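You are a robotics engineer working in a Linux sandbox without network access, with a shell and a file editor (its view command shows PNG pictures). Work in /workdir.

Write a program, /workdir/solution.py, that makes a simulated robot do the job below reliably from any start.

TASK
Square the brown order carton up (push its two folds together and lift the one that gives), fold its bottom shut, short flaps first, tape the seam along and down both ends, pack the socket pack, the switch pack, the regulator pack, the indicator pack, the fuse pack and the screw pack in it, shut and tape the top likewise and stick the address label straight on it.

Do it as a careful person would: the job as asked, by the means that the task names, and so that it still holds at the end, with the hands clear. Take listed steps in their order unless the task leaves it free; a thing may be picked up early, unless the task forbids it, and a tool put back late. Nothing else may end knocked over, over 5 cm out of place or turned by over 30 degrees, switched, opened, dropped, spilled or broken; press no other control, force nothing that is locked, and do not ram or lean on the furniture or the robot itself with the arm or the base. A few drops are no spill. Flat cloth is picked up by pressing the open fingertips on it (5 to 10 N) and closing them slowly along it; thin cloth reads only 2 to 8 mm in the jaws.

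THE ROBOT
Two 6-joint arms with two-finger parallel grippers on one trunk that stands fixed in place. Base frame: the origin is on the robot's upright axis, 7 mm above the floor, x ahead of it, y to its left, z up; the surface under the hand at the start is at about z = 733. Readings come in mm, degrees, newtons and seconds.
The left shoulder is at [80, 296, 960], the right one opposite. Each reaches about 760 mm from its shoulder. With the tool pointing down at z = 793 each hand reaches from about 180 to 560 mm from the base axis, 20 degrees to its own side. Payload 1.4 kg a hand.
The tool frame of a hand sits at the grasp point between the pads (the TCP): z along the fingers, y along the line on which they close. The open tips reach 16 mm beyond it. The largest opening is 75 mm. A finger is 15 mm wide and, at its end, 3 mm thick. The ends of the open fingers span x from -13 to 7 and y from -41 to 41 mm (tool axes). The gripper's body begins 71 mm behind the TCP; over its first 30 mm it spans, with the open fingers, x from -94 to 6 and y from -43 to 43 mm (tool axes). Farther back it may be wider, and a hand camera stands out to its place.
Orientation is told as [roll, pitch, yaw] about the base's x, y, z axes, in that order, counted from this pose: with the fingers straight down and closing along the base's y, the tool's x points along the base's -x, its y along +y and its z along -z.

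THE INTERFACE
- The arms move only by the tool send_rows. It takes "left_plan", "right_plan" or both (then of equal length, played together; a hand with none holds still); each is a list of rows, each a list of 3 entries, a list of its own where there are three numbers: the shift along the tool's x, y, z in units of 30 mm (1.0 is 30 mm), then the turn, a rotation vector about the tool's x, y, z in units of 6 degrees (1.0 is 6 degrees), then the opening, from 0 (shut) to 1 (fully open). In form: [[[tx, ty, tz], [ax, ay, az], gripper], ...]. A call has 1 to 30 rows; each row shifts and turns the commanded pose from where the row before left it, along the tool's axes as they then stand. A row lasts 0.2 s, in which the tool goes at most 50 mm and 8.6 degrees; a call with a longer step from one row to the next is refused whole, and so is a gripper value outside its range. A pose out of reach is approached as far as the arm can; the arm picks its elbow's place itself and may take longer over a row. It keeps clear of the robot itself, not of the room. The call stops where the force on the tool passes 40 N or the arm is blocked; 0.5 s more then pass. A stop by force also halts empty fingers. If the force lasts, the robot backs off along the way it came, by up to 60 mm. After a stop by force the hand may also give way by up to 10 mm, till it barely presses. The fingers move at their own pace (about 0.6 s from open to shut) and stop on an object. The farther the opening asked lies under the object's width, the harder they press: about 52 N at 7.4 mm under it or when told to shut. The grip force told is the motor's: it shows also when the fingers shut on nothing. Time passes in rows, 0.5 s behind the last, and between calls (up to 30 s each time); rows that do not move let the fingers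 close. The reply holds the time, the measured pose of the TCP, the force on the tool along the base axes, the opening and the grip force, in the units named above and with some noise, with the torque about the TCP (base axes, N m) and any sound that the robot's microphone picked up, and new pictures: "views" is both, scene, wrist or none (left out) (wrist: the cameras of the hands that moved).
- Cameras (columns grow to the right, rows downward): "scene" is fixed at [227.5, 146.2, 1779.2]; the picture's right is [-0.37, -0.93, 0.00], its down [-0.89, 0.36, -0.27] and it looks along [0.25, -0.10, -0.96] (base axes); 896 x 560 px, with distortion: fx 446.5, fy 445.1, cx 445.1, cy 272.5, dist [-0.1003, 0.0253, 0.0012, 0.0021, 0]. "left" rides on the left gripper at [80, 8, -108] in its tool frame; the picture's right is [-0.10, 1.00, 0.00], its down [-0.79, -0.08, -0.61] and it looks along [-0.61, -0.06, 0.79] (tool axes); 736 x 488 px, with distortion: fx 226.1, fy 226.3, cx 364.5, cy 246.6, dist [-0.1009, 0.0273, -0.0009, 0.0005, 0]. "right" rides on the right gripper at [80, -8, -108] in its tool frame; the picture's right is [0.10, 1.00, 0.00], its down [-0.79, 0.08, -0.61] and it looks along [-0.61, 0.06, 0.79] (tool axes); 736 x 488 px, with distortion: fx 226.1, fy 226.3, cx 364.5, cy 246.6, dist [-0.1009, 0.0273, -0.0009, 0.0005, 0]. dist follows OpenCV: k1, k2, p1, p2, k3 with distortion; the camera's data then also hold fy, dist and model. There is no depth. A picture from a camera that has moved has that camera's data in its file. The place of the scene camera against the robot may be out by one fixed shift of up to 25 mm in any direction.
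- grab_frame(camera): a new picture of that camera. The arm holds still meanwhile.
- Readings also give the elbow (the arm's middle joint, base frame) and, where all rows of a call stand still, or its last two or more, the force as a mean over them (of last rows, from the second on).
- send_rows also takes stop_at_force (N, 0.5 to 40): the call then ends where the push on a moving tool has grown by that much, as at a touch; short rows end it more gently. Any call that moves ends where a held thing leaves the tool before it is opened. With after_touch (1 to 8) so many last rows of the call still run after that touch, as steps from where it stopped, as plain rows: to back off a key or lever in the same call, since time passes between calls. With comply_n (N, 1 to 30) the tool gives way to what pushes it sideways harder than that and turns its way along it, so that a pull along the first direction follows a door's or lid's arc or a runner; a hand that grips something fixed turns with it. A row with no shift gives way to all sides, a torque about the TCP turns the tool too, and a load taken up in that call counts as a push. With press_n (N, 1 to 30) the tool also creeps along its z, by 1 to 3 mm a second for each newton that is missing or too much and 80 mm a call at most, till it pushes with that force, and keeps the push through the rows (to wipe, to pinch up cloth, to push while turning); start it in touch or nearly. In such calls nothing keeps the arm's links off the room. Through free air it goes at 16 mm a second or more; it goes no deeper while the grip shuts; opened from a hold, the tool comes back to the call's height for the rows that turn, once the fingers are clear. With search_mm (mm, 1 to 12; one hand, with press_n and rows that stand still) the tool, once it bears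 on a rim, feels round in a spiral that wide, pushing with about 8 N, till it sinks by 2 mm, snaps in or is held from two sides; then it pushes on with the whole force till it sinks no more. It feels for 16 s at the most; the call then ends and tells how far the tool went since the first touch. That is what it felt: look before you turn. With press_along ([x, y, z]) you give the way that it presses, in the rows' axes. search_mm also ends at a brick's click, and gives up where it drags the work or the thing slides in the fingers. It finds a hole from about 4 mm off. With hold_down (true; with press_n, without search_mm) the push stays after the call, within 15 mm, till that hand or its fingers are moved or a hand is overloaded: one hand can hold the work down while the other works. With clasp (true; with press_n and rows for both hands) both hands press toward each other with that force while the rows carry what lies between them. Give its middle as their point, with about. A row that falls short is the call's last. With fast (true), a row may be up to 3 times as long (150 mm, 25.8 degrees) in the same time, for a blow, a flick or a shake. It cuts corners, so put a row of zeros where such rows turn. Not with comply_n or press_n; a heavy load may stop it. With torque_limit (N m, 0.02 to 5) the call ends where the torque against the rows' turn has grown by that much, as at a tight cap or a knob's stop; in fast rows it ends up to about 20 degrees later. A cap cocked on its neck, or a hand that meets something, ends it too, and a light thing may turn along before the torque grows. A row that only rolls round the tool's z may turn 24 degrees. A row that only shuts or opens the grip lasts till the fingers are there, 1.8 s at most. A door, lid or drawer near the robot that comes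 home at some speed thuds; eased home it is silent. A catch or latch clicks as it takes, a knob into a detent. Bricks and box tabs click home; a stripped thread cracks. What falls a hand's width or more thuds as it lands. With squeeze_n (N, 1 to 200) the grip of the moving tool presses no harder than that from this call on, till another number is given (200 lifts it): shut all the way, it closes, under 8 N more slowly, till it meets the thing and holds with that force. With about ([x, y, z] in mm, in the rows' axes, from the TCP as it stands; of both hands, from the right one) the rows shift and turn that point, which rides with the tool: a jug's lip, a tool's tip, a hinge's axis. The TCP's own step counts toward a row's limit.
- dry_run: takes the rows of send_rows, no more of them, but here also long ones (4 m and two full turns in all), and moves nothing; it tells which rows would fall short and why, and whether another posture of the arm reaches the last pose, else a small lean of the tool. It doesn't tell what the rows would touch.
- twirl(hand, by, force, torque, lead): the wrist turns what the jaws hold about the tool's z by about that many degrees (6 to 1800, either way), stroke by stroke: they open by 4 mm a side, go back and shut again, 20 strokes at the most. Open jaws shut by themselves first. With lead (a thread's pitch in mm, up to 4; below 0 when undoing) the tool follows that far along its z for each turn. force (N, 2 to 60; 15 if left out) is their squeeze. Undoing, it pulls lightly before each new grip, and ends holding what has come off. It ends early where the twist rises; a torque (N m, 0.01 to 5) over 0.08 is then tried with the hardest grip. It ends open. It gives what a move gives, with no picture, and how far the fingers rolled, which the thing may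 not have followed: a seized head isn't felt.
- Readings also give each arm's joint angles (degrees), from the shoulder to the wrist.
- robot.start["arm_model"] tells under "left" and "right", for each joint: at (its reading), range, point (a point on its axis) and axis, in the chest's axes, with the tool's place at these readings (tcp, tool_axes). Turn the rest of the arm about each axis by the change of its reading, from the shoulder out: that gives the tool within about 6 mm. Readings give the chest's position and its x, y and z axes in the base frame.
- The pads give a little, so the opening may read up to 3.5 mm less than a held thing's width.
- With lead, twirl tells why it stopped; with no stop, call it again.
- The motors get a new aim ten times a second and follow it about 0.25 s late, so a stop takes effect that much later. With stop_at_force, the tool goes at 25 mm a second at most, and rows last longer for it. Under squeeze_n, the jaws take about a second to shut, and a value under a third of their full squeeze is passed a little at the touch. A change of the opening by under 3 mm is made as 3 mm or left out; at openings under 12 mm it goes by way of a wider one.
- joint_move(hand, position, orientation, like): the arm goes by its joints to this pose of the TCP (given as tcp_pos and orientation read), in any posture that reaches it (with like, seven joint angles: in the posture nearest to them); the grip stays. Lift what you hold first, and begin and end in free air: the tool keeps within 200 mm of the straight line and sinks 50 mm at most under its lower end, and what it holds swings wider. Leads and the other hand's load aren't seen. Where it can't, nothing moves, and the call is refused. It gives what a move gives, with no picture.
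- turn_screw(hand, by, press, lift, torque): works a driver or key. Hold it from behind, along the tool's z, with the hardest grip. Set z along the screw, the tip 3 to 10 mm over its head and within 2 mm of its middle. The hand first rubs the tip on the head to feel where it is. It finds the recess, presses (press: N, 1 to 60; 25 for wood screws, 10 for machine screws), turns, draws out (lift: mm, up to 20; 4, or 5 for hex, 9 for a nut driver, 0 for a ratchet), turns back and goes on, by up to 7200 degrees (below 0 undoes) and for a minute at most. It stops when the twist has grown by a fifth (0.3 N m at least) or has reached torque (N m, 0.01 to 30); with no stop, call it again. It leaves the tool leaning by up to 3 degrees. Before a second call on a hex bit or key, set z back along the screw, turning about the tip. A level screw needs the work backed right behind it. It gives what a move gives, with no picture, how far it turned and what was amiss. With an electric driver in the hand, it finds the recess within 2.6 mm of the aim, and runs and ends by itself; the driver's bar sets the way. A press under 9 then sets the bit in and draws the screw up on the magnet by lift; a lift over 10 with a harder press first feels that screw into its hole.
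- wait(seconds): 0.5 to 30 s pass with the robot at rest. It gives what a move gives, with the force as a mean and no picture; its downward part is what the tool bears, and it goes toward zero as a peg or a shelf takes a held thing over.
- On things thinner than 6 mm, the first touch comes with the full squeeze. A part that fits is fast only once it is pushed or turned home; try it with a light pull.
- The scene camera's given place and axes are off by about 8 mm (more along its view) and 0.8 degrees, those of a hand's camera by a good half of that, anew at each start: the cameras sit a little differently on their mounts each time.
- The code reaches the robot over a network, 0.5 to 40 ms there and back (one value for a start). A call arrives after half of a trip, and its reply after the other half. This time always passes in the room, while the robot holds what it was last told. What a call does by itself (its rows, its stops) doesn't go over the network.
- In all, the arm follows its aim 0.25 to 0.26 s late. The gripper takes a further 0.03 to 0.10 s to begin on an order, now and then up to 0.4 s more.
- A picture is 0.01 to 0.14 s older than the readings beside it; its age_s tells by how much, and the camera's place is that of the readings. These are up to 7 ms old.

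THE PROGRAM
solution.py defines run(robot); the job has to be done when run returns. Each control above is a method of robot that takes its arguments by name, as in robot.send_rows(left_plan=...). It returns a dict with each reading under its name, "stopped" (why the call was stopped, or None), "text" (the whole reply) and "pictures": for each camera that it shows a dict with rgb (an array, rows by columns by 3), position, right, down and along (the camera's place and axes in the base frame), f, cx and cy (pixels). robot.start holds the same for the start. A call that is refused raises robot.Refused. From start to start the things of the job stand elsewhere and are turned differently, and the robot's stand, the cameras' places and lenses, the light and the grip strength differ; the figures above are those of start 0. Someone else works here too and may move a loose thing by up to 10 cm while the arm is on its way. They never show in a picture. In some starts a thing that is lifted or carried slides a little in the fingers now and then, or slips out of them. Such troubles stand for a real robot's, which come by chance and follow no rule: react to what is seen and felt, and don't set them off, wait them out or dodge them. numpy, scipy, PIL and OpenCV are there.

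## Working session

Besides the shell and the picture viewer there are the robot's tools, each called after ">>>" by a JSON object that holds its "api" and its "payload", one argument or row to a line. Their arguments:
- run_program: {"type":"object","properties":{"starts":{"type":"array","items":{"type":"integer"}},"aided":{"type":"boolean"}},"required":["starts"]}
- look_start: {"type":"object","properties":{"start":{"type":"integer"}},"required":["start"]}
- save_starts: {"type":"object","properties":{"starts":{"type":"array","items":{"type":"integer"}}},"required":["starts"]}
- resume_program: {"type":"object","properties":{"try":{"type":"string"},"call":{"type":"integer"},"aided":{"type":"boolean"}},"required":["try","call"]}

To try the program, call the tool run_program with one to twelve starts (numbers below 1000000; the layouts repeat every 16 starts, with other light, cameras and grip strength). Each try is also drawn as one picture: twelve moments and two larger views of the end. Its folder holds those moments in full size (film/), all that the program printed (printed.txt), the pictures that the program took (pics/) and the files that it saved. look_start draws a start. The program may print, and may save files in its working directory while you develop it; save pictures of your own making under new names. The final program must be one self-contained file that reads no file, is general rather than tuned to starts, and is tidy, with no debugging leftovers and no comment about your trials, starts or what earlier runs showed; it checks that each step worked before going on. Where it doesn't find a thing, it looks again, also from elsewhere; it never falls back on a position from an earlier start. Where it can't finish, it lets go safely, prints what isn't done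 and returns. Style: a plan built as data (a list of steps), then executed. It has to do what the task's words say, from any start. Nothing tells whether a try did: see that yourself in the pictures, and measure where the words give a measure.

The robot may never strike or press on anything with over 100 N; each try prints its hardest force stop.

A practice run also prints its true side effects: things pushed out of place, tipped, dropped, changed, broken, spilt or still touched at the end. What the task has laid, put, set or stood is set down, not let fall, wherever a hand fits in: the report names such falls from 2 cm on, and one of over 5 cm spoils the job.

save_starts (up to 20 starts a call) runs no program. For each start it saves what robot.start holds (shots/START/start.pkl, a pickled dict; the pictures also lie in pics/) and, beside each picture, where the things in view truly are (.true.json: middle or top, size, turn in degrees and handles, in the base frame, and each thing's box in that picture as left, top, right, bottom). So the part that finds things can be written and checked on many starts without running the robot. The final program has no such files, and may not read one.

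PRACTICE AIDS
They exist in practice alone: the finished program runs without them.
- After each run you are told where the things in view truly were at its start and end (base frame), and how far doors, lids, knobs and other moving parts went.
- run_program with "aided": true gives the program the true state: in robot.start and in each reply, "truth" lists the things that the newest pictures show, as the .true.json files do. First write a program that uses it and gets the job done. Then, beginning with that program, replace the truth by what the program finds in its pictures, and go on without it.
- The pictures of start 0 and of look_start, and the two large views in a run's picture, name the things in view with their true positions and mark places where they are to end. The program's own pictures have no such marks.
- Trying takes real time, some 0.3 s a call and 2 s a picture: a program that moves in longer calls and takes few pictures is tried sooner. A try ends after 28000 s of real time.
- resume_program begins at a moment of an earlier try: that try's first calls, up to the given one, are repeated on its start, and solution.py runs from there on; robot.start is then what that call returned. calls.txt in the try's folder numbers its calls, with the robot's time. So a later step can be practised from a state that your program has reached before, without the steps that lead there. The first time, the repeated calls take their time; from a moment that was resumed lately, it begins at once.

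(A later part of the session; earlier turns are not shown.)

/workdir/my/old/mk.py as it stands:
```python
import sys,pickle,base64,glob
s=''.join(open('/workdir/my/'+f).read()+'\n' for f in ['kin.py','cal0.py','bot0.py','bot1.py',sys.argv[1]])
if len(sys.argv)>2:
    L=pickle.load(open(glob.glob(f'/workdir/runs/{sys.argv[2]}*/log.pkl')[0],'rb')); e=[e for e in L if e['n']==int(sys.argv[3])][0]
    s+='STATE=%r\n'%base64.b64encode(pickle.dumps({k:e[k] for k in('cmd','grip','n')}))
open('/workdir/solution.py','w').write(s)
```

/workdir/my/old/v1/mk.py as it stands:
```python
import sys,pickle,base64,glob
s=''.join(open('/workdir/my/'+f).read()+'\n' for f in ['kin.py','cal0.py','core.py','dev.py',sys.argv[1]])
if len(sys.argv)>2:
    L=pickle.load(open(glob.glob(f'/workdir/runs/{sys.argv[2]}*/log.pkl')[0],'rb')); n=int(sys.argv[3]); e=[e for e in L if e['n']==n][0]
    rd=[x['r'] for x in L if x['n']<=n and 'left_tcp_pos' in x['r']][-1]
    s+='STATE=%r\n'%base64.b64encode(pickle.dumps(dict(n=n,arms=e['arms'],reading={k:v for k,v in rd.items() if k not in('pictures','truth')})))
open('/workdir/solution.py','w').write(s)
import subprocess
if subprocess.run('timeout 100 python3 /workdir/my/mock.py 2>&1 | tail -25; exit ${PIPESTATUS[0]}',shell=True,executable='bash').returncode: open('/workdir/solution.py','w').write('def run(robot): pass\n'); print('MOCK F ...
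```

```bash
cd /workdir && cat src/g_carton.py
```

```text
# ---------------------------------------------------------------- squaring the carton up

FLAT_MIDDLE = vec(0, -75, 0)


def is_flat(world):
    return world.stance == LYING and world.carton.x[3] < 25


def flat_path(job):
    """The places through which the flat carton slides to where it is squared up, clear of the board."""
    world = job.world
    origin, axes = world.carton.pose()
    start, end = origin + axes @ FLAT_MIDDLE, job.station + 70 * EY + FLAT_MIDDLE
    foot, facing = world.board.pose()
    path = []
    for t in np.linspace(0, 1, 9):
        yaw = wrap(world.carton.x[2]) * (1 - t)
        x = vec(*(start + t * (end - start) - rot(EZ, yaw) @ FLAT_MIDDLE)[:2], yaw, 2)
        x[:2] -= facing[:2, 0] * max(0, ((world.carton.corners(x) - foot) @ facing[:, 0]).max() + 25) * (0 < t < 1)
        path.append(x)
    return path


def work_zone(job):
    """Shapes that cover all that the carton and the hands sweep over, low on the table."""
    zone = [job.station + block(*bounds) for bounds in ((-140, 140, -205, 200), (-85, 90, 0, 305), (-25, 95, -290, 350))]
    zone.append(tape_place(job) * (1, 1, 0) + prism(disc(0, 0, 150), 0, 1))
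    return zone + [job.world.carton.corners(x) for x in (flat_path(job) if is_flat(job.world) else [None])]


def slide_flat(job):
    """Slides the flat carton to the station under two fingertips."""
    world, carton = job.world, job.world.carton
    for _ in range(5):
        job.find(carton)
        path = flat_path(job)
        if norm((path[0] - path[-1])[:2]) < 15 and abs(path[0][2]) < 6:
            return
        if any(in_the_way(job, thing) for thing in (world.gun, *world.packs)):
            park_gun(job)
            gather_packs(job, True)
            continue
        path = [x for x in path if abs(x[2] - path[0][2]) < 80]
        spots = sorted((vec(0, 35, 9), vec(0, -185, 9)), key=lambda spot: -spot[1] * cs(path[len(path) // 2][2])[0])

        def stroke(hand, skew, pitch, turn):
            spot = spots[HANDS.index(hand)] + SIDE[hand] * skew * EX
            points = [origin + axes @ spot for origin, axes in map(world.pose, path)]
            ways = [Way(point, aim(bearing(point - shoulder(hand)) - SIDE[hand] * turn, pitch), PAD, 0,
                        1.4 * unit(point - last) - 4 * EZ) for last, point in zip(points[:1] + points, points)]
            first, last = (way.but(force=NOTHING) for way in (ways[0], ways[-1]))
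            return [first.but(45 * EZ), first, *ways, last, last.but(45 * EZ)]

        strokes = job.easiest_pair(stroke, (0, 40, -40, 80, -80), [*itertools.product((62, 52, 44, 38), (15, 0))], enough=12)
        job.travel(**{hand: ways[0] for hand, ways in strokes.items()})
        job.move(12, **strokes)
        carton.x = path[-1]
    raise Trouble("the flat carton does not slide")


def square_up(job):
    """Pushes the two folds together, lifts the right one, and bends the creases past square."""
    carton = job.world.carton
    if is_flat(job.world):
        slide_flat(job)
    pose = carton.pose()
    back = vec(0, 13, 15)

    def left(u, z, push=0):
        return Way(vec(0, u, z), rot(EX, -36) @ tool(vec(.1, 0, -1), -EX), TIP, 0,
                   -push * EY - (z < 3) * (1 + .1 * push) * EZ).on(*pose)

    def right(u, z, push=0, against=115, lean=20, out=.1):
        return Way(vec(0, u, z), rot(EX, lean) @ tool(vec(out, 0, -1), -EX), back, 20,
                   push * unit(vec(0, against - u, 4 - z))).on(*pose)

    def span():
        return norm(job.left.point() - job.right.point())

    if is_flat(job.world):
        job.travel(left=left(127, 60), right=right(-274, 60))
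        job.move(15, left=left(123, 2), right=right(-271, 7))
        job.move(5, left=left(119, 2, 5), right=right(-262, 7, 5))
        job.move(8, right=right(-250, 70, 5))
        flat = span()
        for push in range(9, 28, 3):
            job.move(5, left=left(118, 2, push), right=right(-250, 70, push))
            print('   push', push, round(flat, 1), round(span(), 1), angles())  #DEV
            if span() < 335:
                raise Trouble("a finger slid off the carton's fold")
            if span() < flat - 5:
                break
        else:
            raise Trouble("the carton does not open")
        carton.x[3] = 25
    elif carton.x[3] < 65:
        c, s = cs(carton.x[3])
        job.travel(left=left(135, 60), right=right(-130 - 150 * c, 150 * s + 50, lean=25))
        job.move(10, left=left(121, 2), right=right(-120 - 150 * c, 150 * s + 2, lean=25))
    shift = 0
    if carton.x[3] < 65:
        for opening, shift, z in ((35, 5, 2), (55, 5, 2), (65, -5, 14), (80, -35, 14), (95, -65, 14)):
            c, s = cs(opening)
            if opening > carton.x[3]:
                job.move(8, left=left(115 + shift - (z - 2) * c / s, z, 2 / s),
                         right=right(shift - 110 - 150 * c, 150 * s + 2, 2 / s, shift + 110, 2.5 + opening / 2, .2))
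        job.move(right=job.right.goal.but(force=-4 * EZ), left=job.left.goal.but(force=NOTHING))
        job.move(15, left=[left(shift + 141, 18), left(shift + 176, 94), left(shift + 256, 144)])
    else:
        c, s = cs(carton.x[3])
        top = right(-103 - 150 * c, 150 * s + 7, lean=50, out=.2)
        job.travel(right=top.but(40 * EZ))
        job.move(10, right=[top, top.but(force=-4 * EZ)])
    for opening, push in ((105, 4), (115, 3), (125, 3), (137, 3), (125, 1.5), (110, 1), (95, 0)):
        c, s = cs(opening)
        job.move(8, right=right(shift - 110 - 150 * c, 150 * s + 6, lean=50, out=.2).but(force=-push * EZ))
        if opening > 135:
            job.wait(6)
    job.move(right=job.right.goal.but(50 * EZ))
    job.world.stand(LYING, carton.x[:3] + .7 * shift * pose[1][:, 1])
    job.find(carton)
    if abs(carton.x[3] - 90) > 12:
        raise Trouble("the carton does not stand square")


# ---------------------------------------------------------------- turning and shifting the carton

# For each stance: where the fingertips clasp an end wall, how far the carton reaches from the robot,
# and the height of the point that will be its middle after the turn.
CLASPS = {LYING: (vec(12, 0, 108), 128.5, WIDE), UPTURNED: (vec(0, 0, 128), WIDE, 100), TIPPED: (vec(22, 0, 108), 85, WIDE)}


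def roll_over(job, stance):
    """Clasps the end walls with four fingertips and gives the carton a quarter turn away from the robot.
    The fingers stay nearly level all the way: steeper ones slide on the card."""
    world, carton = job.world, job.world.carton
    if world.stance > stance:
        return
    spot, far, middle = CLASPS[stance]
    start, end = carton.x[:3].copy(), job.station + (spot[2] - middle - spot[0]) * EX

    def clasp(turn, up=0, push=0, gap=0):
        (c, s), way = cs(turn), rot(EY, 29 + turn) @ EX
        point, slant = vec(spot[0], 0, spot[2] * c + (far - spot[0]) * s + up), min(.45, -.23 / way[2])
        return {hand: Way(point + side * (LONG + gap) * EY,
                          rot(EZ, side * gap / 6) @ tool(way * slant - side * math.sqrt(1 - slant ** 2) * EY, way),
                          TIP - 4 * EX, 56, -side * push * EY).on(*world.pose(start + (end - start) * turn / 90))
                for hand, side in SIDE.items()}

    def follow(speed, *clasps):
        job.move(speed, 4, **{hand: [ways[hand] for ways in clasps] for hand in HANDS})

    job.travel(**clasp(0, gap=28))
    follow(8, clasp(0, gap=-2), clasp(0, push=7))
    print('   span', round(norm(job.left.point() - job.right.point())), angles())  #DEV
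    if abs(norm(job.left.point() - job.right.point()) - 2 * LONG) > 15:
        raise Trouble("the hands missed the carton's end walls")
    follow(10, *(clasp(turn, 18, 7) for turn in range(0, 91, 15)))
    print('   turned', *[a.point() - a.goal.point for a in job.arm.values()], walls())  #DEV
    world.stand(stance + 1, job.station)
    follow(5, clasp(90, push=7), clasp(90))
    follow(10, clasp(90, gap=20), clasp(90, 15, gap=35))
    job.find(carton)


def tape_place(job):
    """Turned so that the right hand can follow the seam, and so far out that its wrist passes the mast."""
    return vec(max(job.station[0], 430 + 5 * job.right.trim[3]), .4 * job.station[1] - 15, 57)


def packing_place(job):
    return vec(job.station[0] - 15, 75, 0)


# Where the carton can be pinched, and its turn at which the hands change from the end walls to the long ones.
END_WALLS = [(EY, LONG, across * EX) for across in (-25, 0, 25)]
LONG_WALLS = [(EX, WIDE, along * EY) for along in (45, 20, 70)]
CHANGE_OVER = 37


def place_carton(job, goal, near=12, straight=5):
    """Slides and turns the standing carton, pinched between a fingertip of each hand."""
    world, carton = job.world, job.world.carton
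    grip, lag = 4 + .7 * len(set(world.packs) - set(world.things)), NOTHING
    for slips in range(6):
        start, end = carton.x[:3].copy(), goal.copy()
        if norm((goal - start)[:2]) < near + 2 * slips and abs(goal[2] - start[2]) < straight + slips:
            return
        if (start[2] - CHANGE_OVER) * (goal[2] - CHANGE_OVER) < 0 and abs(start[2] - CHANGE_OVER) > 6:
            end = vec(*max(start, goal, key=lambda x: x[2])[:2], CHANGE_OVER + 4 * np.sign(goal[2] - start[2]))
        pinches = END_WALLS + LONG_WALLS if start[2] + end[2] < 2 * CHANGE_OVER else LONG_WALLS + END_WALLS
        end += lag * (lag * (end - start) > 0)

        def pinch(hand, walls, pitch, slant, twist):
            out, half, spot = walls

            def way(t, off, push=0):
                origin, axes = world.pose(start + (end - start) * t)
                normal = SIDE[hand] * axes @ out
                point = origin + axes @ spot + (half + 3 + off) * normal + (rim(world) - 18) * EZ
                turn = np.clip(wrap(bearing(point - shoulder(hand)) - bearing(-normal)), -slant, slant)
                return Way(point, aim(bearing(-normal) + turn, pitch, twist), TIP, 0, -push * normal)

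            return [way(0, 30), way(0, 0), *(way(t, 0, grip) for t in np.linspace(0, 1, 5)), way(1, 0), way(1, 30)]

        options = [*itertools.product((13,), (20, 32, 44, 56), (0, 90, -90)),
                   *itertools.product((28, 20), (25, 38, 50), (0,)), (13, 64, 0), (20, 60, 0)]
        ways = job.easiest_pair(pinch, pinches, options, carton, enough=9)
        job.travel(**{hand: ways[hand][0] for hand in HANDS})
        job.move(8, 4, **ways)
        carton.x[:3] = end
        job.find(carton)
        lag = np.clip(end - carton.x[:3], -10, 10)
    raise Trouble("the carton does not go to its place")


def bring_carton(job, place):
    place_carton(job, place(job))


# ---------------------------------------------------------------- folding the flaps

def rim(world):
    return UPRIGHT_RIM if world.stance == UPRIGHT else UPTURNED_RIM


def fold_flaps(job, short):
    """Bends two facing flaps in together, so that their pushes cancel, and holds them until the creases have set."""
    carton = job.world.carton
    first, out, half, height = (4, EY, LONG, rim(job.world)) if short else (6, EX, WIDE, rim(job.world) + BOARD)
    last, most = (149, 7) if short else (88, 14)

    def way(hand, fold, push=0, off=0):
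        (c, s), outward = cs(fold), SIDE[hand] * out
        normal, (level, down) = outward * c + EZ * s, cs(30 + .27 * fold)
        R = (tool(.15 * EX - outward * level - EZ * down, outward) if short
             else aim({"left": -85, "right": 65}[hand] - carton.x[2], 13))
        point = outward * (half - BOARD / 2) + height * EZ + 58 * (EZ * c - outward * s) + (5 + off) * normal
        return Way(point, R, TIP, 0, -push * normal).on(*carton.pose())

    def reached(hand):
        origin, axes = carton.pose()
        tip = (job.arm[hand].point() - origin) @ axes
        return bearing((tip[2] - height, half - BOARD / 2 - SIDE[hand] * tip @ out)) + 5

    def bend(hands, fold):
        push = np.full(len(hands), 3.0 if short else 5.0)
        job.move(10, **{hand: way(hand, fold) for hand in hands})
        fold = min(last, fold + 10)
        for _ in range(55):
            job.move(6, **{hand: way(hand, fold, force) for hand, force in zip(hands, push)})
            lag = fold - vec(*map(reached, hands))
            trace('fold', fold, *push, *lag, *[v for h in hands for t in [(job.arm[h].point() - carton.pose()[0]) @ carton.pose()[1]] for v in (math.hypot(t[2] - height, half - SIDE[h] * t @ out), t @ cross(EZ, out))])  #DEV
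            if abs(lag).max() > 35:
                raise Trouble("a finger slid off its flap")
            lag += (lag.mean() - lag) * max(0, cs(fold)[0]) ** 2
            if fold >= last - 9 * short and ((lag < 7) & (fold == last) | (push == most)).all():
                break
            push = np.clip(push + .15 * lag, 1, most)
            fold = min(last, fold + 12 * (lag.mean() < (7 if push.max() < 9 else 4) or fold > 125))
        if min(map(reached, hands)) < last - (40 if short else 12):
            raise Trouble("a flap does not give")
        if not short:
            job.move(5, **{hand: way(hand, 90, 12) for hand in hands})
        print('   held', push, vec(*map(reached, hands)), angles())  #DEV

    place_carton(job, job.station if short else tape_place(job), 20, 6)
    start = dict(zip(HANDS, np.clip(folds(job, first), 0, last / 2) if job.world.loose else carton.x[first:]))
    job.travel(**{hand: way(hand, start[hand], off=28) for hand in HANDS})
    job.world.loose = first, first + 1
    if abs(start["left"] - start["right"]) < 25:
        bend(HANDS, min(start.values()))
    else:
        for hand in sorted(HANDS, key=start.get, reverse=True):
            bend([hand], start[hand])
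    job.wait(30)
    job.move(10, **{hand: [way(hand, last - 25, 1), *(way(hand, fold) for fold in range(last - 45, 35, -20)),
                           way(hand, 40, off=30)] for hand in HANDS})
    carton.x[first:first + 2] = 90 if short else 55
    if folds(job, first).min() < (62 if short else 35):
        raise Trouble("a flap sprang back")
    settle(job)


def folds(job, first):
    """Looks how far a pair of flaps is folded."""
    job.world.loose = first, first + 1
    job.find(job.world.carton)
    return job.world.carton.x[first:first + 2].copy()


def settle(job):
    """From now on the flaps count as standing where they were last seen."""
    job.world.loose = ()
    job.world.carton.x[4:] = np.minimum(job.world.carton.x[4:], 90)


# ---------------------------------------------------------------- taping

ROLLER = vec(233, -33, 30)


def tape_seam(job):
    """Holds the long flaps shut with the left hand and rolls tape up one end, along the seam and down the other."""
    world, carton, gun = job.world, job.world.carton, job.world.gun
    top = rim(world) + 2 * BOARD

    def roller(along, up, lean, push=NOTHING, across=0):
        c, s = cs(lean)
        seat, axes = gun.seat(), np.array([(0, -s, -c), (0, -c, s), (-1, 0, 0)]).T
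        return Way(vec(across, along, top + up), axes @ seat.R, (ROLLER - seat.p) @ seat.R, 0, push).on(*carton.pose())

    def roll(stops, push):
        """Gives the number of times that tape was heard to come off the roll."""
        origin, axes = carton.pose()
        across = 0
        for along, up, lean in stops:
            off = (job.right.point() - origin) @ axes - (0, along, top + up)
            across = np.clip(across - .5 * off[0], -10, 10)
            give = abs(unit(push)) * np.clip(off, -9, 9)
            stuck = norm(off - give) > 19
            job.move(5, 2, right=roller(along + give[1], up + give[2], lean, push / (1 + stuck), across))
            trace('roll', along, up, *((job.right.point() - origin) @ axes - (0, along, top + up)))  #DEV
            if abs((job.right.point() - origin) @ axes - (0, along, top + up)).max() > 30:
                raise Trouble("the roller left the seam")
        heard, job.heard = job.heard, ""
        return heard.count("rip")

    def astride(up, grip, push):
        return Way(vec(0, 20, top + 2 + up), aim(-90, 37), PAD, grip, -push * EZ).on(*carton.pose())

    def aside(along, azimuth, pitch, twist):
        way = Way(vec(60, along, top + 2), aim(azimuth - carton.x[2], pitch, twist), TIP, 0).on(*carton.pose())
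        return [way.but(25 * EZ), way, way.but(force=-12 * EZ)]

    place_carton(job, tape_place(job), 24, 8)
    park_gun(job)
    take_gun(job, TAPING[0])
    before = carton.x.copy()
    gauge_seat(job, gun, job.approach(carton, left=job.gaze("left", carton.pose()[0] + top * EZ), right=roller(-165, 0, 8)))
    if abs(carton.x - before).max() < 5:
        carton.x = before
    job.travel(left=astride(85, 75, 0))
    job.move(8, left=[astride(35, 75, 0), astride(22, 60, 4), astride(10, 52, 8), astride(0, 49, 14)])
    print('   shut', job.left.point() - job.left.goal.point, angles())  #DEV
    if abs(job.left.point()[2] - job.left.goal.point[2]) > 10:
        raise Trouble("the long flaps do not shut")

    job.heard, wall = "", LONG + 13
    job.move(10, right=roller(-140, -52, 10))
    job.move(5, 2, right=roller(-wall, -52, 10, EY))
    rips = EX * roll([(-wall, up, 12.5 + up / 20) for up in range(-52, -9, 7)], 4.5 * EY)
    job.move(5, 2, right=[roller(-wall, -10, 12), roller(-129, 8, 12), roller(-118, 19, 12), roller(-102, 18, 12),
                          roller(-102, 13, 12, -EZ)])
    rips += EY * roll([(along, 13, 17 + along / 20) for along in range(-102, -20, 6)], -5 * EZ)
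    job.move(10, left=[astride(0, 49, 0), astride(25, 0, 0).but(20 * carton.pose()[1][:, 1])])
    hold = job.easiest("left", aside, [(20, -80, 35, -90), (50, -90, 35, -90), (70, -95, 35, -90)])
    job.move(12, left=hold)
    rips += EY * roll([(along, 13, 22 + .27 * along) for along in range(-21, 106, 6)], -5 * EZ)
    job.move(5, 2, right=[roller(107, 13, 50), roller(122, 19, 53), roller(139, 8, 56), roller(138, -17, 56),
                          roller(wall, -17, 56, -EY)])
    rips += EZ * roll([(wall, up, 56) for up in range(-18, -55, -6)], -4.5 * EY)
    job.move(5, 2, right=[roller(wall, -54, 48, -2 * EY), roller(wall + 1, -54, 40, -2 * EY), roller(wall + 5, -54, 34),
                          roller(150, -45, 40), roller(150, 45, 40)])
    job.taped, cut = job.taped + rips, "snap" in job.heard
    print('   tape %d %d %d' % tuple(rips), cut)  #DEV
    job.move(12, left=[hold[1], hold[0].but(30 * EZ)])
    carton.x[6:] = 90
    job.go_home("left")
    put(job, gun, gun.source)
    if folds(job, 6).min() < 75 or not cut:
        raise Trouble("the tape does not hold the flaps")
    if min(job.taped - (2, 11, 2)) < 0:
        raise Trouble("the tape has not stuck all the way")
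    job.taped = NOTHING
    settle(job)
```

```bash
cd /workdir && python3 my/mk.py && grep -n "^TRIES\|^LAST\|^FIRST" solution.py; cat my/mk.py
```

```text
2203:TRIES = 6
2304:LAST=99
"""mk.py [last=N] [tries=N] [from=run_start:step,...] [extra=file] [mock=layouts] | final"""
import sys,pickle,base64,glob,subprocess
A=dict(a.split('=') if '=' in a else (a,1) for a in sys.argv[1:])
s=''.join(open(f).read() for f in sorted(glob.glob('/workdir/src/*.py')))
if 'final' in A:
    s=''.join(l for l in s.splitlines(True) if not l.rstrip().endswith('#DEV')); compile(s,'s','exec'); open('/workdir/solution.py','w').write(s); sys.exit()
s+=open('/workdir/my/dev.py').read()+'LAST=%s\n'%A.get('last',99)
if 'tries' in A: s+='TRIES=%s\n'%A['tries']
if 'first' in A: s+='FIRST=%s\n'%A['first']
if 'extra' in A: s+=open('/workdir/my/'+A['extra']).read()
for k in A['from'].split(',') if 'from' in A else []:
    r,i=k.split(':'); st=[x for x in pickle.load(open(f'/workdir/runs/{r}/log.pkl','rb'))['states'] if x['next']==int(i)][0]
    s+='STATES.append(%r)\n'%base64.b64encode(pickle.dumps(st)); print('resume',r,'call',st['n'])
compile(s,'s','exec'); open('/workdir/solution.py','w').write(s)
if 'mock' in A: subprocess.run('OMP_NUM_THREADS=1 timeout 500 python3 /workdir/my/mock.py '+A['mock'].replace(',',' '),shell=True)
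```

>>> {"api": "run_program", "payload": {
  "starts": [112,113,114,115,117,119,120,123,124,125,126,127],
  "aided": true
}}

```text
start 112: the program ran to its end; ended at 1335 s after 565 calls; force stops 0; side effects: none; picture: runs/093_start112/film.png
truly, at the start (base frame, mm): brown order carton middle [371.0, 13.0, 735.0], turned -99.0 degrees; socket pack middle [683.0, 281.0, 755.0], turned 1.0 degrees; brown order carton inside top [325.0, 21.0, 811.0], turned -99.0 degrees; switch pack middle [332.0, 279.0, 755.0], turned -162.0 degrees; regulator pack middle [335.0, 189.0, 754.0], turned -93.0 degrees; indicator pack middle [407.0, 377.0, 747.0], turned -108.0 degrees; fuse pack middle [540.0, 165.0, 749.0], turned 12.0 degrees; screw pack middle [500.0, 303.0, 748.0], turned -99.0 degrees; address label middle [388.0, -504.0, 808.0], turned -93.0 degrees; brown order carton back bottom flap middle [257.0, -120.0, 744.0], turned to 0.0 degrees (shut 90.0, open 0.0); brown order carton front bottom flap middle [281.0, 28.0, 735.0], turned to 0.0 degrees (shut 90.0, open 0.0); brown order carton back wall middle [348.0, -135.0, 744.0], turned to 178.0 degrees (shut 90.0, open 0.0); brown order carton left bottom flap middle [290.0, 62.0, 741.0], turned to 0.0 degrees (shut 90.0, open 0.0); brown order carton left wall middle [377.0, 48.0, 741.0], turned to 2.0 degrees (shut 90.0, open 0.0); brown order carton back top flap middle [438.0, -149.0, 744.0], turned to 0.0 degrees (shut 90.0, open 0.0); brown order carton front top flap middle [461.0, -1.0, 735.0], turned to 0.0 degrees (shut 90.0, open 0.0)
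truly, at the end (base frame, mm): brown order carton middle [503.0, 1.0, 788.0], turned -90.0 degrees; address label middle [454.0, 6.0, 843.0], turned -1.0 degrees; red tape gun middle [440.0, -305.0, 762.0], turned -18.0 degrees; label feeder middle [414.0, -505.0, 770.0], turned -93.0 degrees; brown order carton left top flap middle [429.0, 72.0, 837.0], turned to 90.0 degrees (shut 90.0, open 0.0); brown order carton left wall middle [427.0, 110.0, 788.0], turned to 87.4 degrees (shut 90.0, open 0.0); brown order carton right top flap middle [425.0, -75.0, 836.0], turned to 92.3 degrees (shut 90.0, open 0.0); brown order carton right wall middle [426.0, -113.0, 788.0], turned to 87.4 degrees (shut 90.0, open 0.0); brown order carton front top flap middle [465.0, 2.0, 841.0], turned to 90.3 degrees (shut 90.0, open 0.0); brown order carton back top flap middle [388.0, -4.0, 841.0], turned to 90.2 degrees (shut 90.0, open 0.0)
truly, parts that move: brown order carton back bottom flap turns from 90 (shut) to 0 (open) degrees: 0 at the start, 0 to 90.4 on the way, 90 at the end; brown order carton front bottom flap turns from 90 (shut) to 0 (open) degrees: 0 at the start, 0 to 90.4 on the way, 90 at the end; brown order carton back wall turns from 90 (shut) to 0 (open) degrees: 178 at the start, 45 to 178 on the way, 92.6 at the end; brown order carton left bottom flap turns from 90 (shut) to 0 (open) degrees: 0 at the start, 0 to 151.6 on the way, 89.7 at the end; brown order carton left wall turns from 90 (shut) to 0 (open) degrees: 2 at the start, 2 to 135 on the way, 87.4 at the end; brown order carton back top flap turns from 90 (shut) to 0 (open) degrees: 0 at the start, 0 to 90.4 on the way, 90.2 at the end; brown order carton front top flap turns from 90 (shut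) to 0 (open) degrees: 0 at the start, 0 to 90.4 on the way, 90.3 at the end; brown order carton left top flap turns from 90 (shut) to 0 (open) degrees: 0 at the start, -1.5 to 148.7 on the way, 90 at the end

start 113: the program ran to its end; ended at 921 s after 434 calls; force stops 0; side effects: none; picture: runs/093_start113/film.png
truly, at the start (base frame, mm): brown order carton middle [482.0, 87.0, 745.0], turned -107.0 degrees; socket pack middle [334.0, 183.0, 765.0], turned -130.0 degrees; brown order carton inside top [437.0, 101.0, 822.0], turned -107.0 degrees; switch pack middle [494.0, 296.0, 765.0], turned -165.0 degrees; regulator pack middle [672.0, 69.0, 764.0], turned 118.0 degrees; indicator pack middle [610.0, 266.0, 757.0], turned -176.0 degrees; fuse pack middle [698.0, 334.0, 759.0], turned 173.0 degrees; screw pack middle [688.0, -26.0, 758.0], turned -125.0 degrees; address label middle [605.0, -518.0, 818.0], turned -98.0 degrees; brown order carton back bottom flap middle [350.0, -29.0, 754.0], turned to 0.0 degrees (shut 90.0, open 0.0); brown order carton right bottom flap middle [344.0, -64.0, 747.0], turned to -0.0 degrees (shut 90.0, open 0.0); brown order carton back wall middle [438.0, -56.0, 754.0], turned to 178.0 degrees (shut 90.0, open 0.0); brown order carton front bottom flap middle [394.0, 114.0, 745.0], turned to 0.0 degrees (shut 90.0, open 0.0); brown order carton left bottom flap middle [408.0, 146.0, 751.0], turned to 0.0 degrees (shut 90.0, open 0.0); brown order carton back top flap middle [525.0, -83.0, 754.0], turned to 0.0 degrees (shut 90.0, open 0.0); brown order carton left wall middle [492.0, 121.0, 751.0], turned to 2.0 degrees (shut 90.0, open 0.0)
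truly, at the end (base frame, mm): brown order carton middle [436.0, 82.0, 745.0], turned -90.0 degrees; socket pack middle [515.0, 499.0, 765.0], turned 113.0 degrees; brown order carton inside top [389.0, 82.0, 822.0], turned -90.0 degrees; switch pack middle [446.0, 446.0, 765.0], turned -159.0 degrees; regulator pack middle [360.0, 427.0, 764.0], turned -157.0 degrees; indicator pack middle [579.0, 297.0, 757.0], turned -82.0 degrees; fuse pack middle [415.0, 533.0, 759.0], turned 123.0 degrees; screw pack middle [688.0, -1.0, 758.0], turned -132.0 degrees; address label middle [605.0, -518.0, 818.0], turned -98.0 degrees; brown order carton left top flap middle [524.0, 117.0, 751.0], turned to 0.4 degrees (shut 90.0, open 0.0); brown order carton front top flap middle [527.0, 82.0, 745.0], turned to 0.0 degrees (shut 90.0, open 0.0); brown order carton left wall middle [436.0, 118.0, 751.0], turned to 2.0 degrees (shut 90.0, open 0.0); brown order carton back top flap middle [527.0, -68.0, 754.0], turned to 0.0 degrees (shut 90.0, open 0.0); brown order carton back wall middle [436.0, -68.0, 754.0], turned to 178.0 degrees (shut 90.0, open 0.0); brown order carton left bottom flap middle [349.0, 118.0, 751.0], turned to 0.0 degrees (shut 90.0, open 0.0); brown order carton front bottom flap middle [345.0, 82.0, 745.0], turned to 0.0 degrees (shut 90.0, open 0.0)
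truly, parts that move: brown order carton back bottom flap turns from 90 (shut) to 0 (open) degrees: 0 at the start, 0 to 0 on the way, 0 at the end; brown order carton right bottom flap turns from 90 (shut) to 0 (open) degrees: -0 at the start, -0 to -0 on the way, -0 at the end; brown order carton back wall turns from 90 (shut) to 0 (open) degrees: 178 at the start, 178 to 178 on the way, 178 at the end; brown order carton front bottom flap turns from 90 (shut) to 0 (open) degrees: 0 at the start, 0 to 0 on the way, 0 at the end; brown order carton left bottom flap turns from 90 (shut) to 0 (open) degrees: 0 at the start, 0 to 0 on the way, 0 at the end; brown order carton back top flap turns from 90 (shut) to 0 (open) degrees: 0 at the start, 0 to 0 on the way, 0 at the end; brown order carton left wall turns from 90 (shut) to 0 (open) degrees: 2 at the start, 2 to 2 on the way, 2 at the end; brown order carton right wall turns from 90 (shut) to 0 (open) degrees: 2 at the start, 2 to 2 on the way, 2 at the end

start 114: the program ran to its end; ended at 1340 s after 567 calls; force stops 0; side effects: none; picture: runs/093_start114/film.png
truly, at the start (base frame, mm): brown order carton middle [424.0, 123.0, 752.0], turned -97.0 degrees; socket pack middle [487.0, 476.0, 772.0], turned 13.0 degrees; brown order carton inside top [378.0, 129.0, 828.0], turned -97.0 degrees; switch pack middle [324.0, 330.0, 772.0], turned -52.0 degrees; regulator pack middle [586.0, 477.0, 771.0], turned 158.0 degrees; indicator pack middle [660.0, 334.0, 764.0], turned 102.0 degrees; fuse pack middle [452.0, 341.0, 766.0], turned -84.0 degrees; screw pack middle [613.0, 162.0, 765.0], turned -1.0 degrees; address label middle [439.0, -387.0, 825.0], turned -97.0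 degrees; label feeder middle [464.0, -390.0, 787.0], turned -97.0 degrees; red tape gun middle [386.0, -230.0, 779.0], turned -7.0 degrees; brown order carton right bottom flap middle [316.0, -50.0, 754.0], turned to -0.0 degrees (shut 90.0, open 0.0); brown order carton right wall middle [402.0, -61.0, 754.0], turned to 2.0 degrees (shut 90.0, open 0.0); brown order carton back bottom flap middle [316.0, -15.0, 761.0], turned to 0.0 degrees (shut 90.0, open 0.0); brown order carton back wall middle [407.0, -26.0, 761.0], turned to 178.0 degrees (shut 90.0, open 0.0); brown order carton back top flap middle [497.0, -37.0, 761.0], turned to 0.0 degrees (shut 90.0, open 0.0)
truly, at the end (base frame, mm): brown order carton middle [509.0, 1.0, 805.0], turned -92.0 degrees; address label middle [460.0, 5.0, 860.0], turned -1.0 degrees; label feeder middle [464.0, -390.0, 787.0], turned -97.0 degrees; red tape gun middle [385.0, -227.0, 779.0], turned -7.0 degrees; brown order carton left top flap middle [435.0, 75.0, 854.0], turned to 89.9 degrees (shut 90.0, open 0.0); brown order carton left wall middle [435.0, 113.0, 805.0], turned to 88.8 degrees (shut 90.0, open 0.0); brown order carton right top flap middle [429.0, -72.0, 852.0], turned to 93.1 degrees (shut 90.0, open 0.0); brown order carton right wall middle [429.0, -110.0, 805.0], turned to 88.8 degrees (shut 90.0, open 0.0); brown order carton back top flap middle [393.0, 1.0, 858.0], turned to 90.2 degrees (shut 90.0, open 0.0); brown order carton front top flap middle [471.0, 2.0, 858.0], turned to 90.2 degrees (shut 90.0, open 0.0); brown order carton back wall middle [355.0, 2.0, 805.0], turned to 91.2 degrees (shut 90.0, open 0.0)
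truly, parts that move: brown order carton right bottom flap turns from 90 (shut) to 0 (open) degrees: -0 at the start, -0 to 152.4 on the way, 89.7 at the end; brown order carton right wall turns from 90 (shut) to 0 (open) degrees: 2 at the start, 2 to 90.8 on the way, 88.8 at the end; brown order carton back bottom flap turns from 90 (shut) to 0 (open) degrees: 0 at the start, 0 to 90.4 on the way, 90 at the end; brown order carton back wall turns from 90 (shut) to 0 (open) degrees: 178 at the start, 45 to 178 on the way, 91.2 at the end; brown order carton back top flap turns from 90 (shut) to 0 (open) degrees: 0 at the start, -0.2 to 90.5 on the way, 90.2 at the end; brown order carton left bottom flap turns from 90 (shut) to 0 (open) degrees: 0 at the start, 0 to 152.3 on the way, 89.7 at the end; brown order carton left wall turns from 90 (shut) to 0 (open) degrees: 2 at the start, 2 to 135 on the way, 88.8 at the end; brown order carton left top flap turns from 90 (shut) to 0 (open) degrees: 0 at the start, -0.4 to 133.5 on the way, 89.9 at the end

start 115: the program ran to its end; ended at 1457 s after 628 calls; force stops 0; side effects: none; picture: runs/093_start115/film.png
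truly, at the start (base frame, mm): socket pack middle [319.0, 279.0, 762.0], turned 144.0 degrees; brown order carton inside top [369.0, 22.0, 818.0], turned -114.0 degrees; switch pack middle [273.0, 141.0, 762.0], turned 161.0 degrees; regulator pack middle [410.0, 268.0, 761.0], turned -109.0 degrees; indicator pack middle [453.0, 406.0, 754.0], turned -92.0 degrees; fuse pack middle [268.0, 378.0, 756.0], turned 94.0 degrees; screw pack middle [555.0, 176.0, 755.0], turned -34.0 degrees; address label middle [388.0, -479.0, 815.0], turned -94.0 degrees; brown order carton back bottom flap middle [268.0, -97.0, 751.0], turned to 0.0 degrees (shut 90.0, open 0.0); brown order carton back wall middle [351.0, -134.0, 751.0], turned to 178.0 degrees (shut 90.0, open 0.0); brown order carton left bottom flap middle [346.0, 70.0, 748.0], turned to 0.0 degrees (shut 90.0, open 0.0); brown order carton front bottom flap middle [329.0, 40.0, 742.0], turned to 0.0 degrees (shut 90.0, open 0.0); brown order carton back top flap middle [435.0, -171.0, 751.0], turned to 0.0 degrees (shut 90.0, open 0.0); brown order carton left wall middle [426.0, 35.0, 748.0], turned to 2.0 degrees (shut 90.0, open 0.0); brown order carton front top flap middle [496.0, -34.0, 742.0], turned to 0.0 degrees (shut 90.0, open 0.0); brown order carton left top flap middle [506.0, 0.0, 748.0], turned to 0.0 degrees (shut 90.0, open 0.0)
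truly, at the end (base frame, mm): brown order carton middle [491.0, -11.0, 795.0], turned -98.0 degrees; address label middle [441.0, -1.0, 850.0], turned -8.0 degrees; label feeder middle [414.0, -481.0, 777.0], turned -94.0 degrees; red tape gun middle [499.0, -341.0, 769.0], turned -1.0 degrees; brown order carton right top flap middle [404.0, -75.0, 844.0], turned to 89.8 degrees (shut 90.0, open 0.0); brown order carton right wall middle [400.0, -113.0, 795.0], turned to 89.4 degrees (shut 90.0, open 0.0); brown order carton left top flap middle [424.0, 71.0, 843.0], turned to 91.8 degrees (shut 90.0, open 0.0); brown order carton left wall middle [429.0, 109.0, 795.0], turned to 89.4 degrees (shut 90.0, open 0.0); brown order carton front top flap middle [453.0, -6.0, 848.0], turned to 90.1 degrees (shut 90.0, open 0.0); brown order carton back top flap middle [376.0, 3.0, 848.0], turned to 90.2 degrees (shut 90.0, open 0.0); brown order carton back wall middle [338.0, 8.0, 795.0], turned to 90.6 degrees (shut 90.0, open 0.0)
truly, parts that move: brown order carton back bottom flap turns from 90 (shut) to 0 (open) degrees: 0 at the start, 0 to 90.4 on the way, 90 at the end; brown order carton back wall turns from 90 (shut) to 0 (open) degrees: 178 at the start, 45 to 178 on the way, 90.6 at the end; brown order carton left bottom flap turns from 90 (shut) to 0 (open) degrees: 0 at the start, 0 to 151.3 on the way, 89.7 at the end; brown order carton front bottom flap turns from 90 (shut) to 0 (open) degrees: 0 at the start, 0 to 90.4 on the way, 90 at the end; brown order carton back top flap turns from 90 (shut) to 0 (open) degrees: 0 at the start, -0.1 to 90.4 on the way, 90.2 at the end; brown order carton left wall turns from 90 (shut) to 0 (open) degrees: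 2 at the start, 2 to 135 on the way, 89.4 at the end; brown order carton front top flap turns from 90 (shut) to 0 (open) degrees: 0 at the start, 0 to 90.4 on the way, 90.1 at the end; brown order carton left top flap turns from 90 (shut) to 0 (open) degrees: 0 at the start, -1.5 to 151.7 on the way, 91.8 at the end

start 117: the program ran to its end; ended at 1383 s after 576 calls; force stops 0; side effects: none; picture: runs/093_start117/film.png
truly, at the start (base frame, mm): brown order carton middle [426.0, 163.0, 750.0], turned -88.0 degrees; socket pack middle [473.0, 557.0, 770.0], turned 34.0 degrees; brown order carton inside top [379.0, 161.0, 826.0], turned -88.0 degrees; switch pack middle [337.0, 404.0, 770.0], turned -160.0 degrees; regulator pack middle [625.0, 460.0, 769.0], turned 81.0 degrees; indicator pack middle [448.0, 366.0, 762.0], turned -150.0 degrees; fuse pack middle [607.0, 355.0, 764.0], turned 84.0 degrees; screw pack middle [641.0, 280.0, 763.0], turned 57.0 degrees; address label middle [515.0, -336.0, 823.0], turned -105.0 degrees; brown order carton back bottom flap middle [339.0, 10.0, 759.0], turned to 0.0 degrees (shut 90.0, open 0.0); brown order carton back wall middle [430.0, 13.0, 759.0], turned to 178.0 degrees (shut 90.0, open 0.0); brown order carton front bottom flap middle [335.0, 160.0, 750.0], turned to 0.0 degrees (shut 90.0, open 0.0); brown order carton left bottom flap middle [338.0, 195.0, 756.0], turned to 0.0 degrees (shut 90.0, open 0.0); brown order carton left wall middle [425.0, 198.0, 756.0], turned to 2.0 degrees (shut 90.0, open 0.0); brown order carton left top flap middle [513.0, 200.0, 756.0], turned to 0.0 degrees (shut 90.0, open 0.0); brown order carton back top flap middle [522.0, 15.0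, 759.0], turned to 0.0 degrees (shut 90.0, open 0.0)
truly, at the end (base frame, mm): brown order carton middle [487.0, 38.0, 803.0], turned -94.0 degrees; address label middle [438.0, 44.0, 858.0], turned -3.0 degrees; brown order carton left top flap middle [417.0, 114.0, 852.0], turned to 90.0 degrees (shut 90.0, open 0.0); label feeder middle [541.0, -343.0, 785.0], turned -105.0 degrees; brown order carton left wall middle [418.0, 152.0, 803.0], turned to 87.4 degrees (shut 90.0, open 0.0); brown order carton back top flap middle [372.0, 40.0, 856.0], turned to 90.2 degrees (shut 90.0, open 0.0); brown order carton front top flap middle [449.0, 41.0, 856.0], turned to 90.3 degrees (shut 90.0, open 0.0); brown order carton right wall middle [403.0, -71.0, 803.0], turned to 87.4 degrees (shut 90.0, open 0.0); brown order carton right top flap middle [404.0, -33.0, 851.0], turned to 92.3 degrees (shut 90.0, open 0.0); brown order carton back wall middle [334.0, 42.0, 803.0], turned to 92.6 degrees (shut 90.0, open 0.0); red tape gun middle [594.0, -126.0, 777.0], turned 16.0 degrees
truly, parts that move: brown order carton back bottom flap turns from 90 (shut) to 0 (open) degrees: 0 at the start, 0 to 90.4 on the way, 90 at the end; brown order carton back wall turns from 90 (shut) to 0 (open) degrees: 178 at the start, 45 to 178 on the way, 92.6 at the end; brown order carton front bottom flap turns from 90 (shut) to 0 (open) degrees: 0 at the start, 0 to 90.4 on the way, 90 at the end; brown order carton left bottom flap turns from 90 (shut) to 0 (open) degrees: 0 at the start, 0 to 151.9 on the way, 89.7 at the end; brown order carton left wall turns from 90 (shut) to 0 (open) degrees: 2 at the start, 2 to 135 on the way, 87.4 at the end; brown order carton left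 top flap turns from 90 (shut) to 0 (open) degrees: 0 at the start, -1 to 147.9 on the way, 90 at the end; brown order carton back top flap turns from 90 (shut) to 0 (open) degrees: 0 at the start, 0 to 90.4 on the way, 90.2 at the end; brown order carton front top flap turns from 90 (shut) to 0 (open) degrees: 0 at the start, 0 to 90.3 on the way, 90.3 at the end

start 119: the program ran to its end; ended at 1348 s after 562 calls; force stops 0; side effects: none; picture: runs/093_start119/film.png
truly, at the start (base frame, mm): brown order carton middle [314.0, 146.0, 734.0], turned -55.0 degrees; socket pack middle [158.0, 512.0, 754.0], turned -73.0 degrees; brown order carton inside top [276.0, 119.0, 811.0], turned -55.0 degrees; switch pack middle [406.0, 405.0, 754.0], turned -135.0 degrees; regulator pack middle [310.0, 585.0, 753.0], turned 178.0 degrees; indicator pack middle [225.0, 329.0, 746.0], turned -134.0 degrees; fuse pack middle [532.0, 191.0, 748.0], turned 92.0 degrees; screw pack middle [502.0, 482.0, 747.0], turned 4.0 degrees; address label middle [589.0, -313.0, 808.0], turned -112.0 degrees; brown order carton front bottom flap middle [240.0, 93.0, 734.0], turned to 0.0 degrees (shut 90.0, open 0.0); brown order carton back bottom flap middle [327.0, -29.0, 743.0], turned to 0.0 degrees (shut 90.0, open 0.0); brown order carton left bottom flap middle [222.0, 124.0, 741.0], turned to 0.0 degrees (shut 90.0, open 0.0); brown order carton back wall middle [401.0, 24.0, 743.0], turned to 178.0 degrees (shut 90.0, open 0.0); brown order carton left wall middle [294.0, 175.0, 741.0], turned to 2.0 degrees (shut 90.0, open 0.0); brown order carton front top flap middle [389.0, 199.0, 734.0], turned to 0.0 degrees (shut 90.0, open 0.0); brown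 order carton left top flap middle [365.0, 225.0, 741.0], turned to 0.0 degrees (shut 90.0, open 0.0)
truly, at the end (base frame, mm): brown order carton middle [492.0, 116.0, 787.0], turned -94.0 degrees; address label middle [443.0, 120.0, 842.0], turned -3.0 degrees; brown order carton left top flap middle [422.0, 191.0, 836.0], turned to 91.4 degrees (shut 90.0, open 0.0); brown order carton left wall middle [422.0, 229.0, 787.0], turned to 87.4 degrees (shut 90.0, open 0.0); brown order carton back top flap middle [377.0, 116.0, 840.0], turned to 90.2 degrees (shut 90.0, open 0.0); brown order carton front top flap middle [454.0, 118.0, 840.0], turned to 90.2 degrees (shut 90.0, open 0.0); label feeder middle [613.0, -323.0, 770.0], turned -112.0 degrees; brown order carton back wall middle [339.0, 119.0, 787.0], turned to 92.6 degrees (shut 90.0, open 0.0); brown order carton right top flap middle [409.0, 44.0, 835.0], turned to 91.8 degrees (shut 90.0, open 0.0); red tape gun middle [492.0, -116.0, 761.0], turned 6.0 degrees; carton leaflet middle [727.0, 180.0, 865.0], turned -82.0 degrees; brown order carton right wall middle [408.0, 6.0, 787.0], turned to 87.4 degrees (shut 90.0, open 0.0)
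truly, parts that move: brown order carton front bottom flap turns from 90 (shut) to 0 (open) degrees: 0 at the start, 0 to 90.4 on the way, 90 at the end; brown order carton back bottom flap turns from 90 (shut) to 0 (open) degrees: 0 at the start, 0 to 90.4 on the way, 90 at the end; brown order carton left bottom flap turns from 90 (shut) to 0 (open) degrees: 0 at the start, 0 to 152.7 on the way, 89.7 at the end; brown order carton back wall turns from 90 (shut) to 0 (open) degrees: 178 at the start, 45 to 178 on the way, 92.6 at the end; brown order carton left wall turns from 90 (shut) to 0 (open) degrees: 2 at the start, 2 to 135 on the way, 87.4 at the end; brown order carton front top flap turns from 90 (shut) to 0 (open) degrees: 0 at the start, 0 to 90.4 on the way, 90.2 at the end; brown order carton left top flap turns from 90 (shut) to 0 (open) degrees: 0 at the start, -1.5 to 150.8 on the way, 91.4 at the end; brown order carton back top flap turns from 90 (shut) to 0 (open) degrees: 0 at the start, 0 to 90.4 on the way, 90.2 at the end

start 120: the program ran to its end; ended at 1331 s after 559 calls; force stops 0; side effects: none; picture: runs/093_start120/film.png
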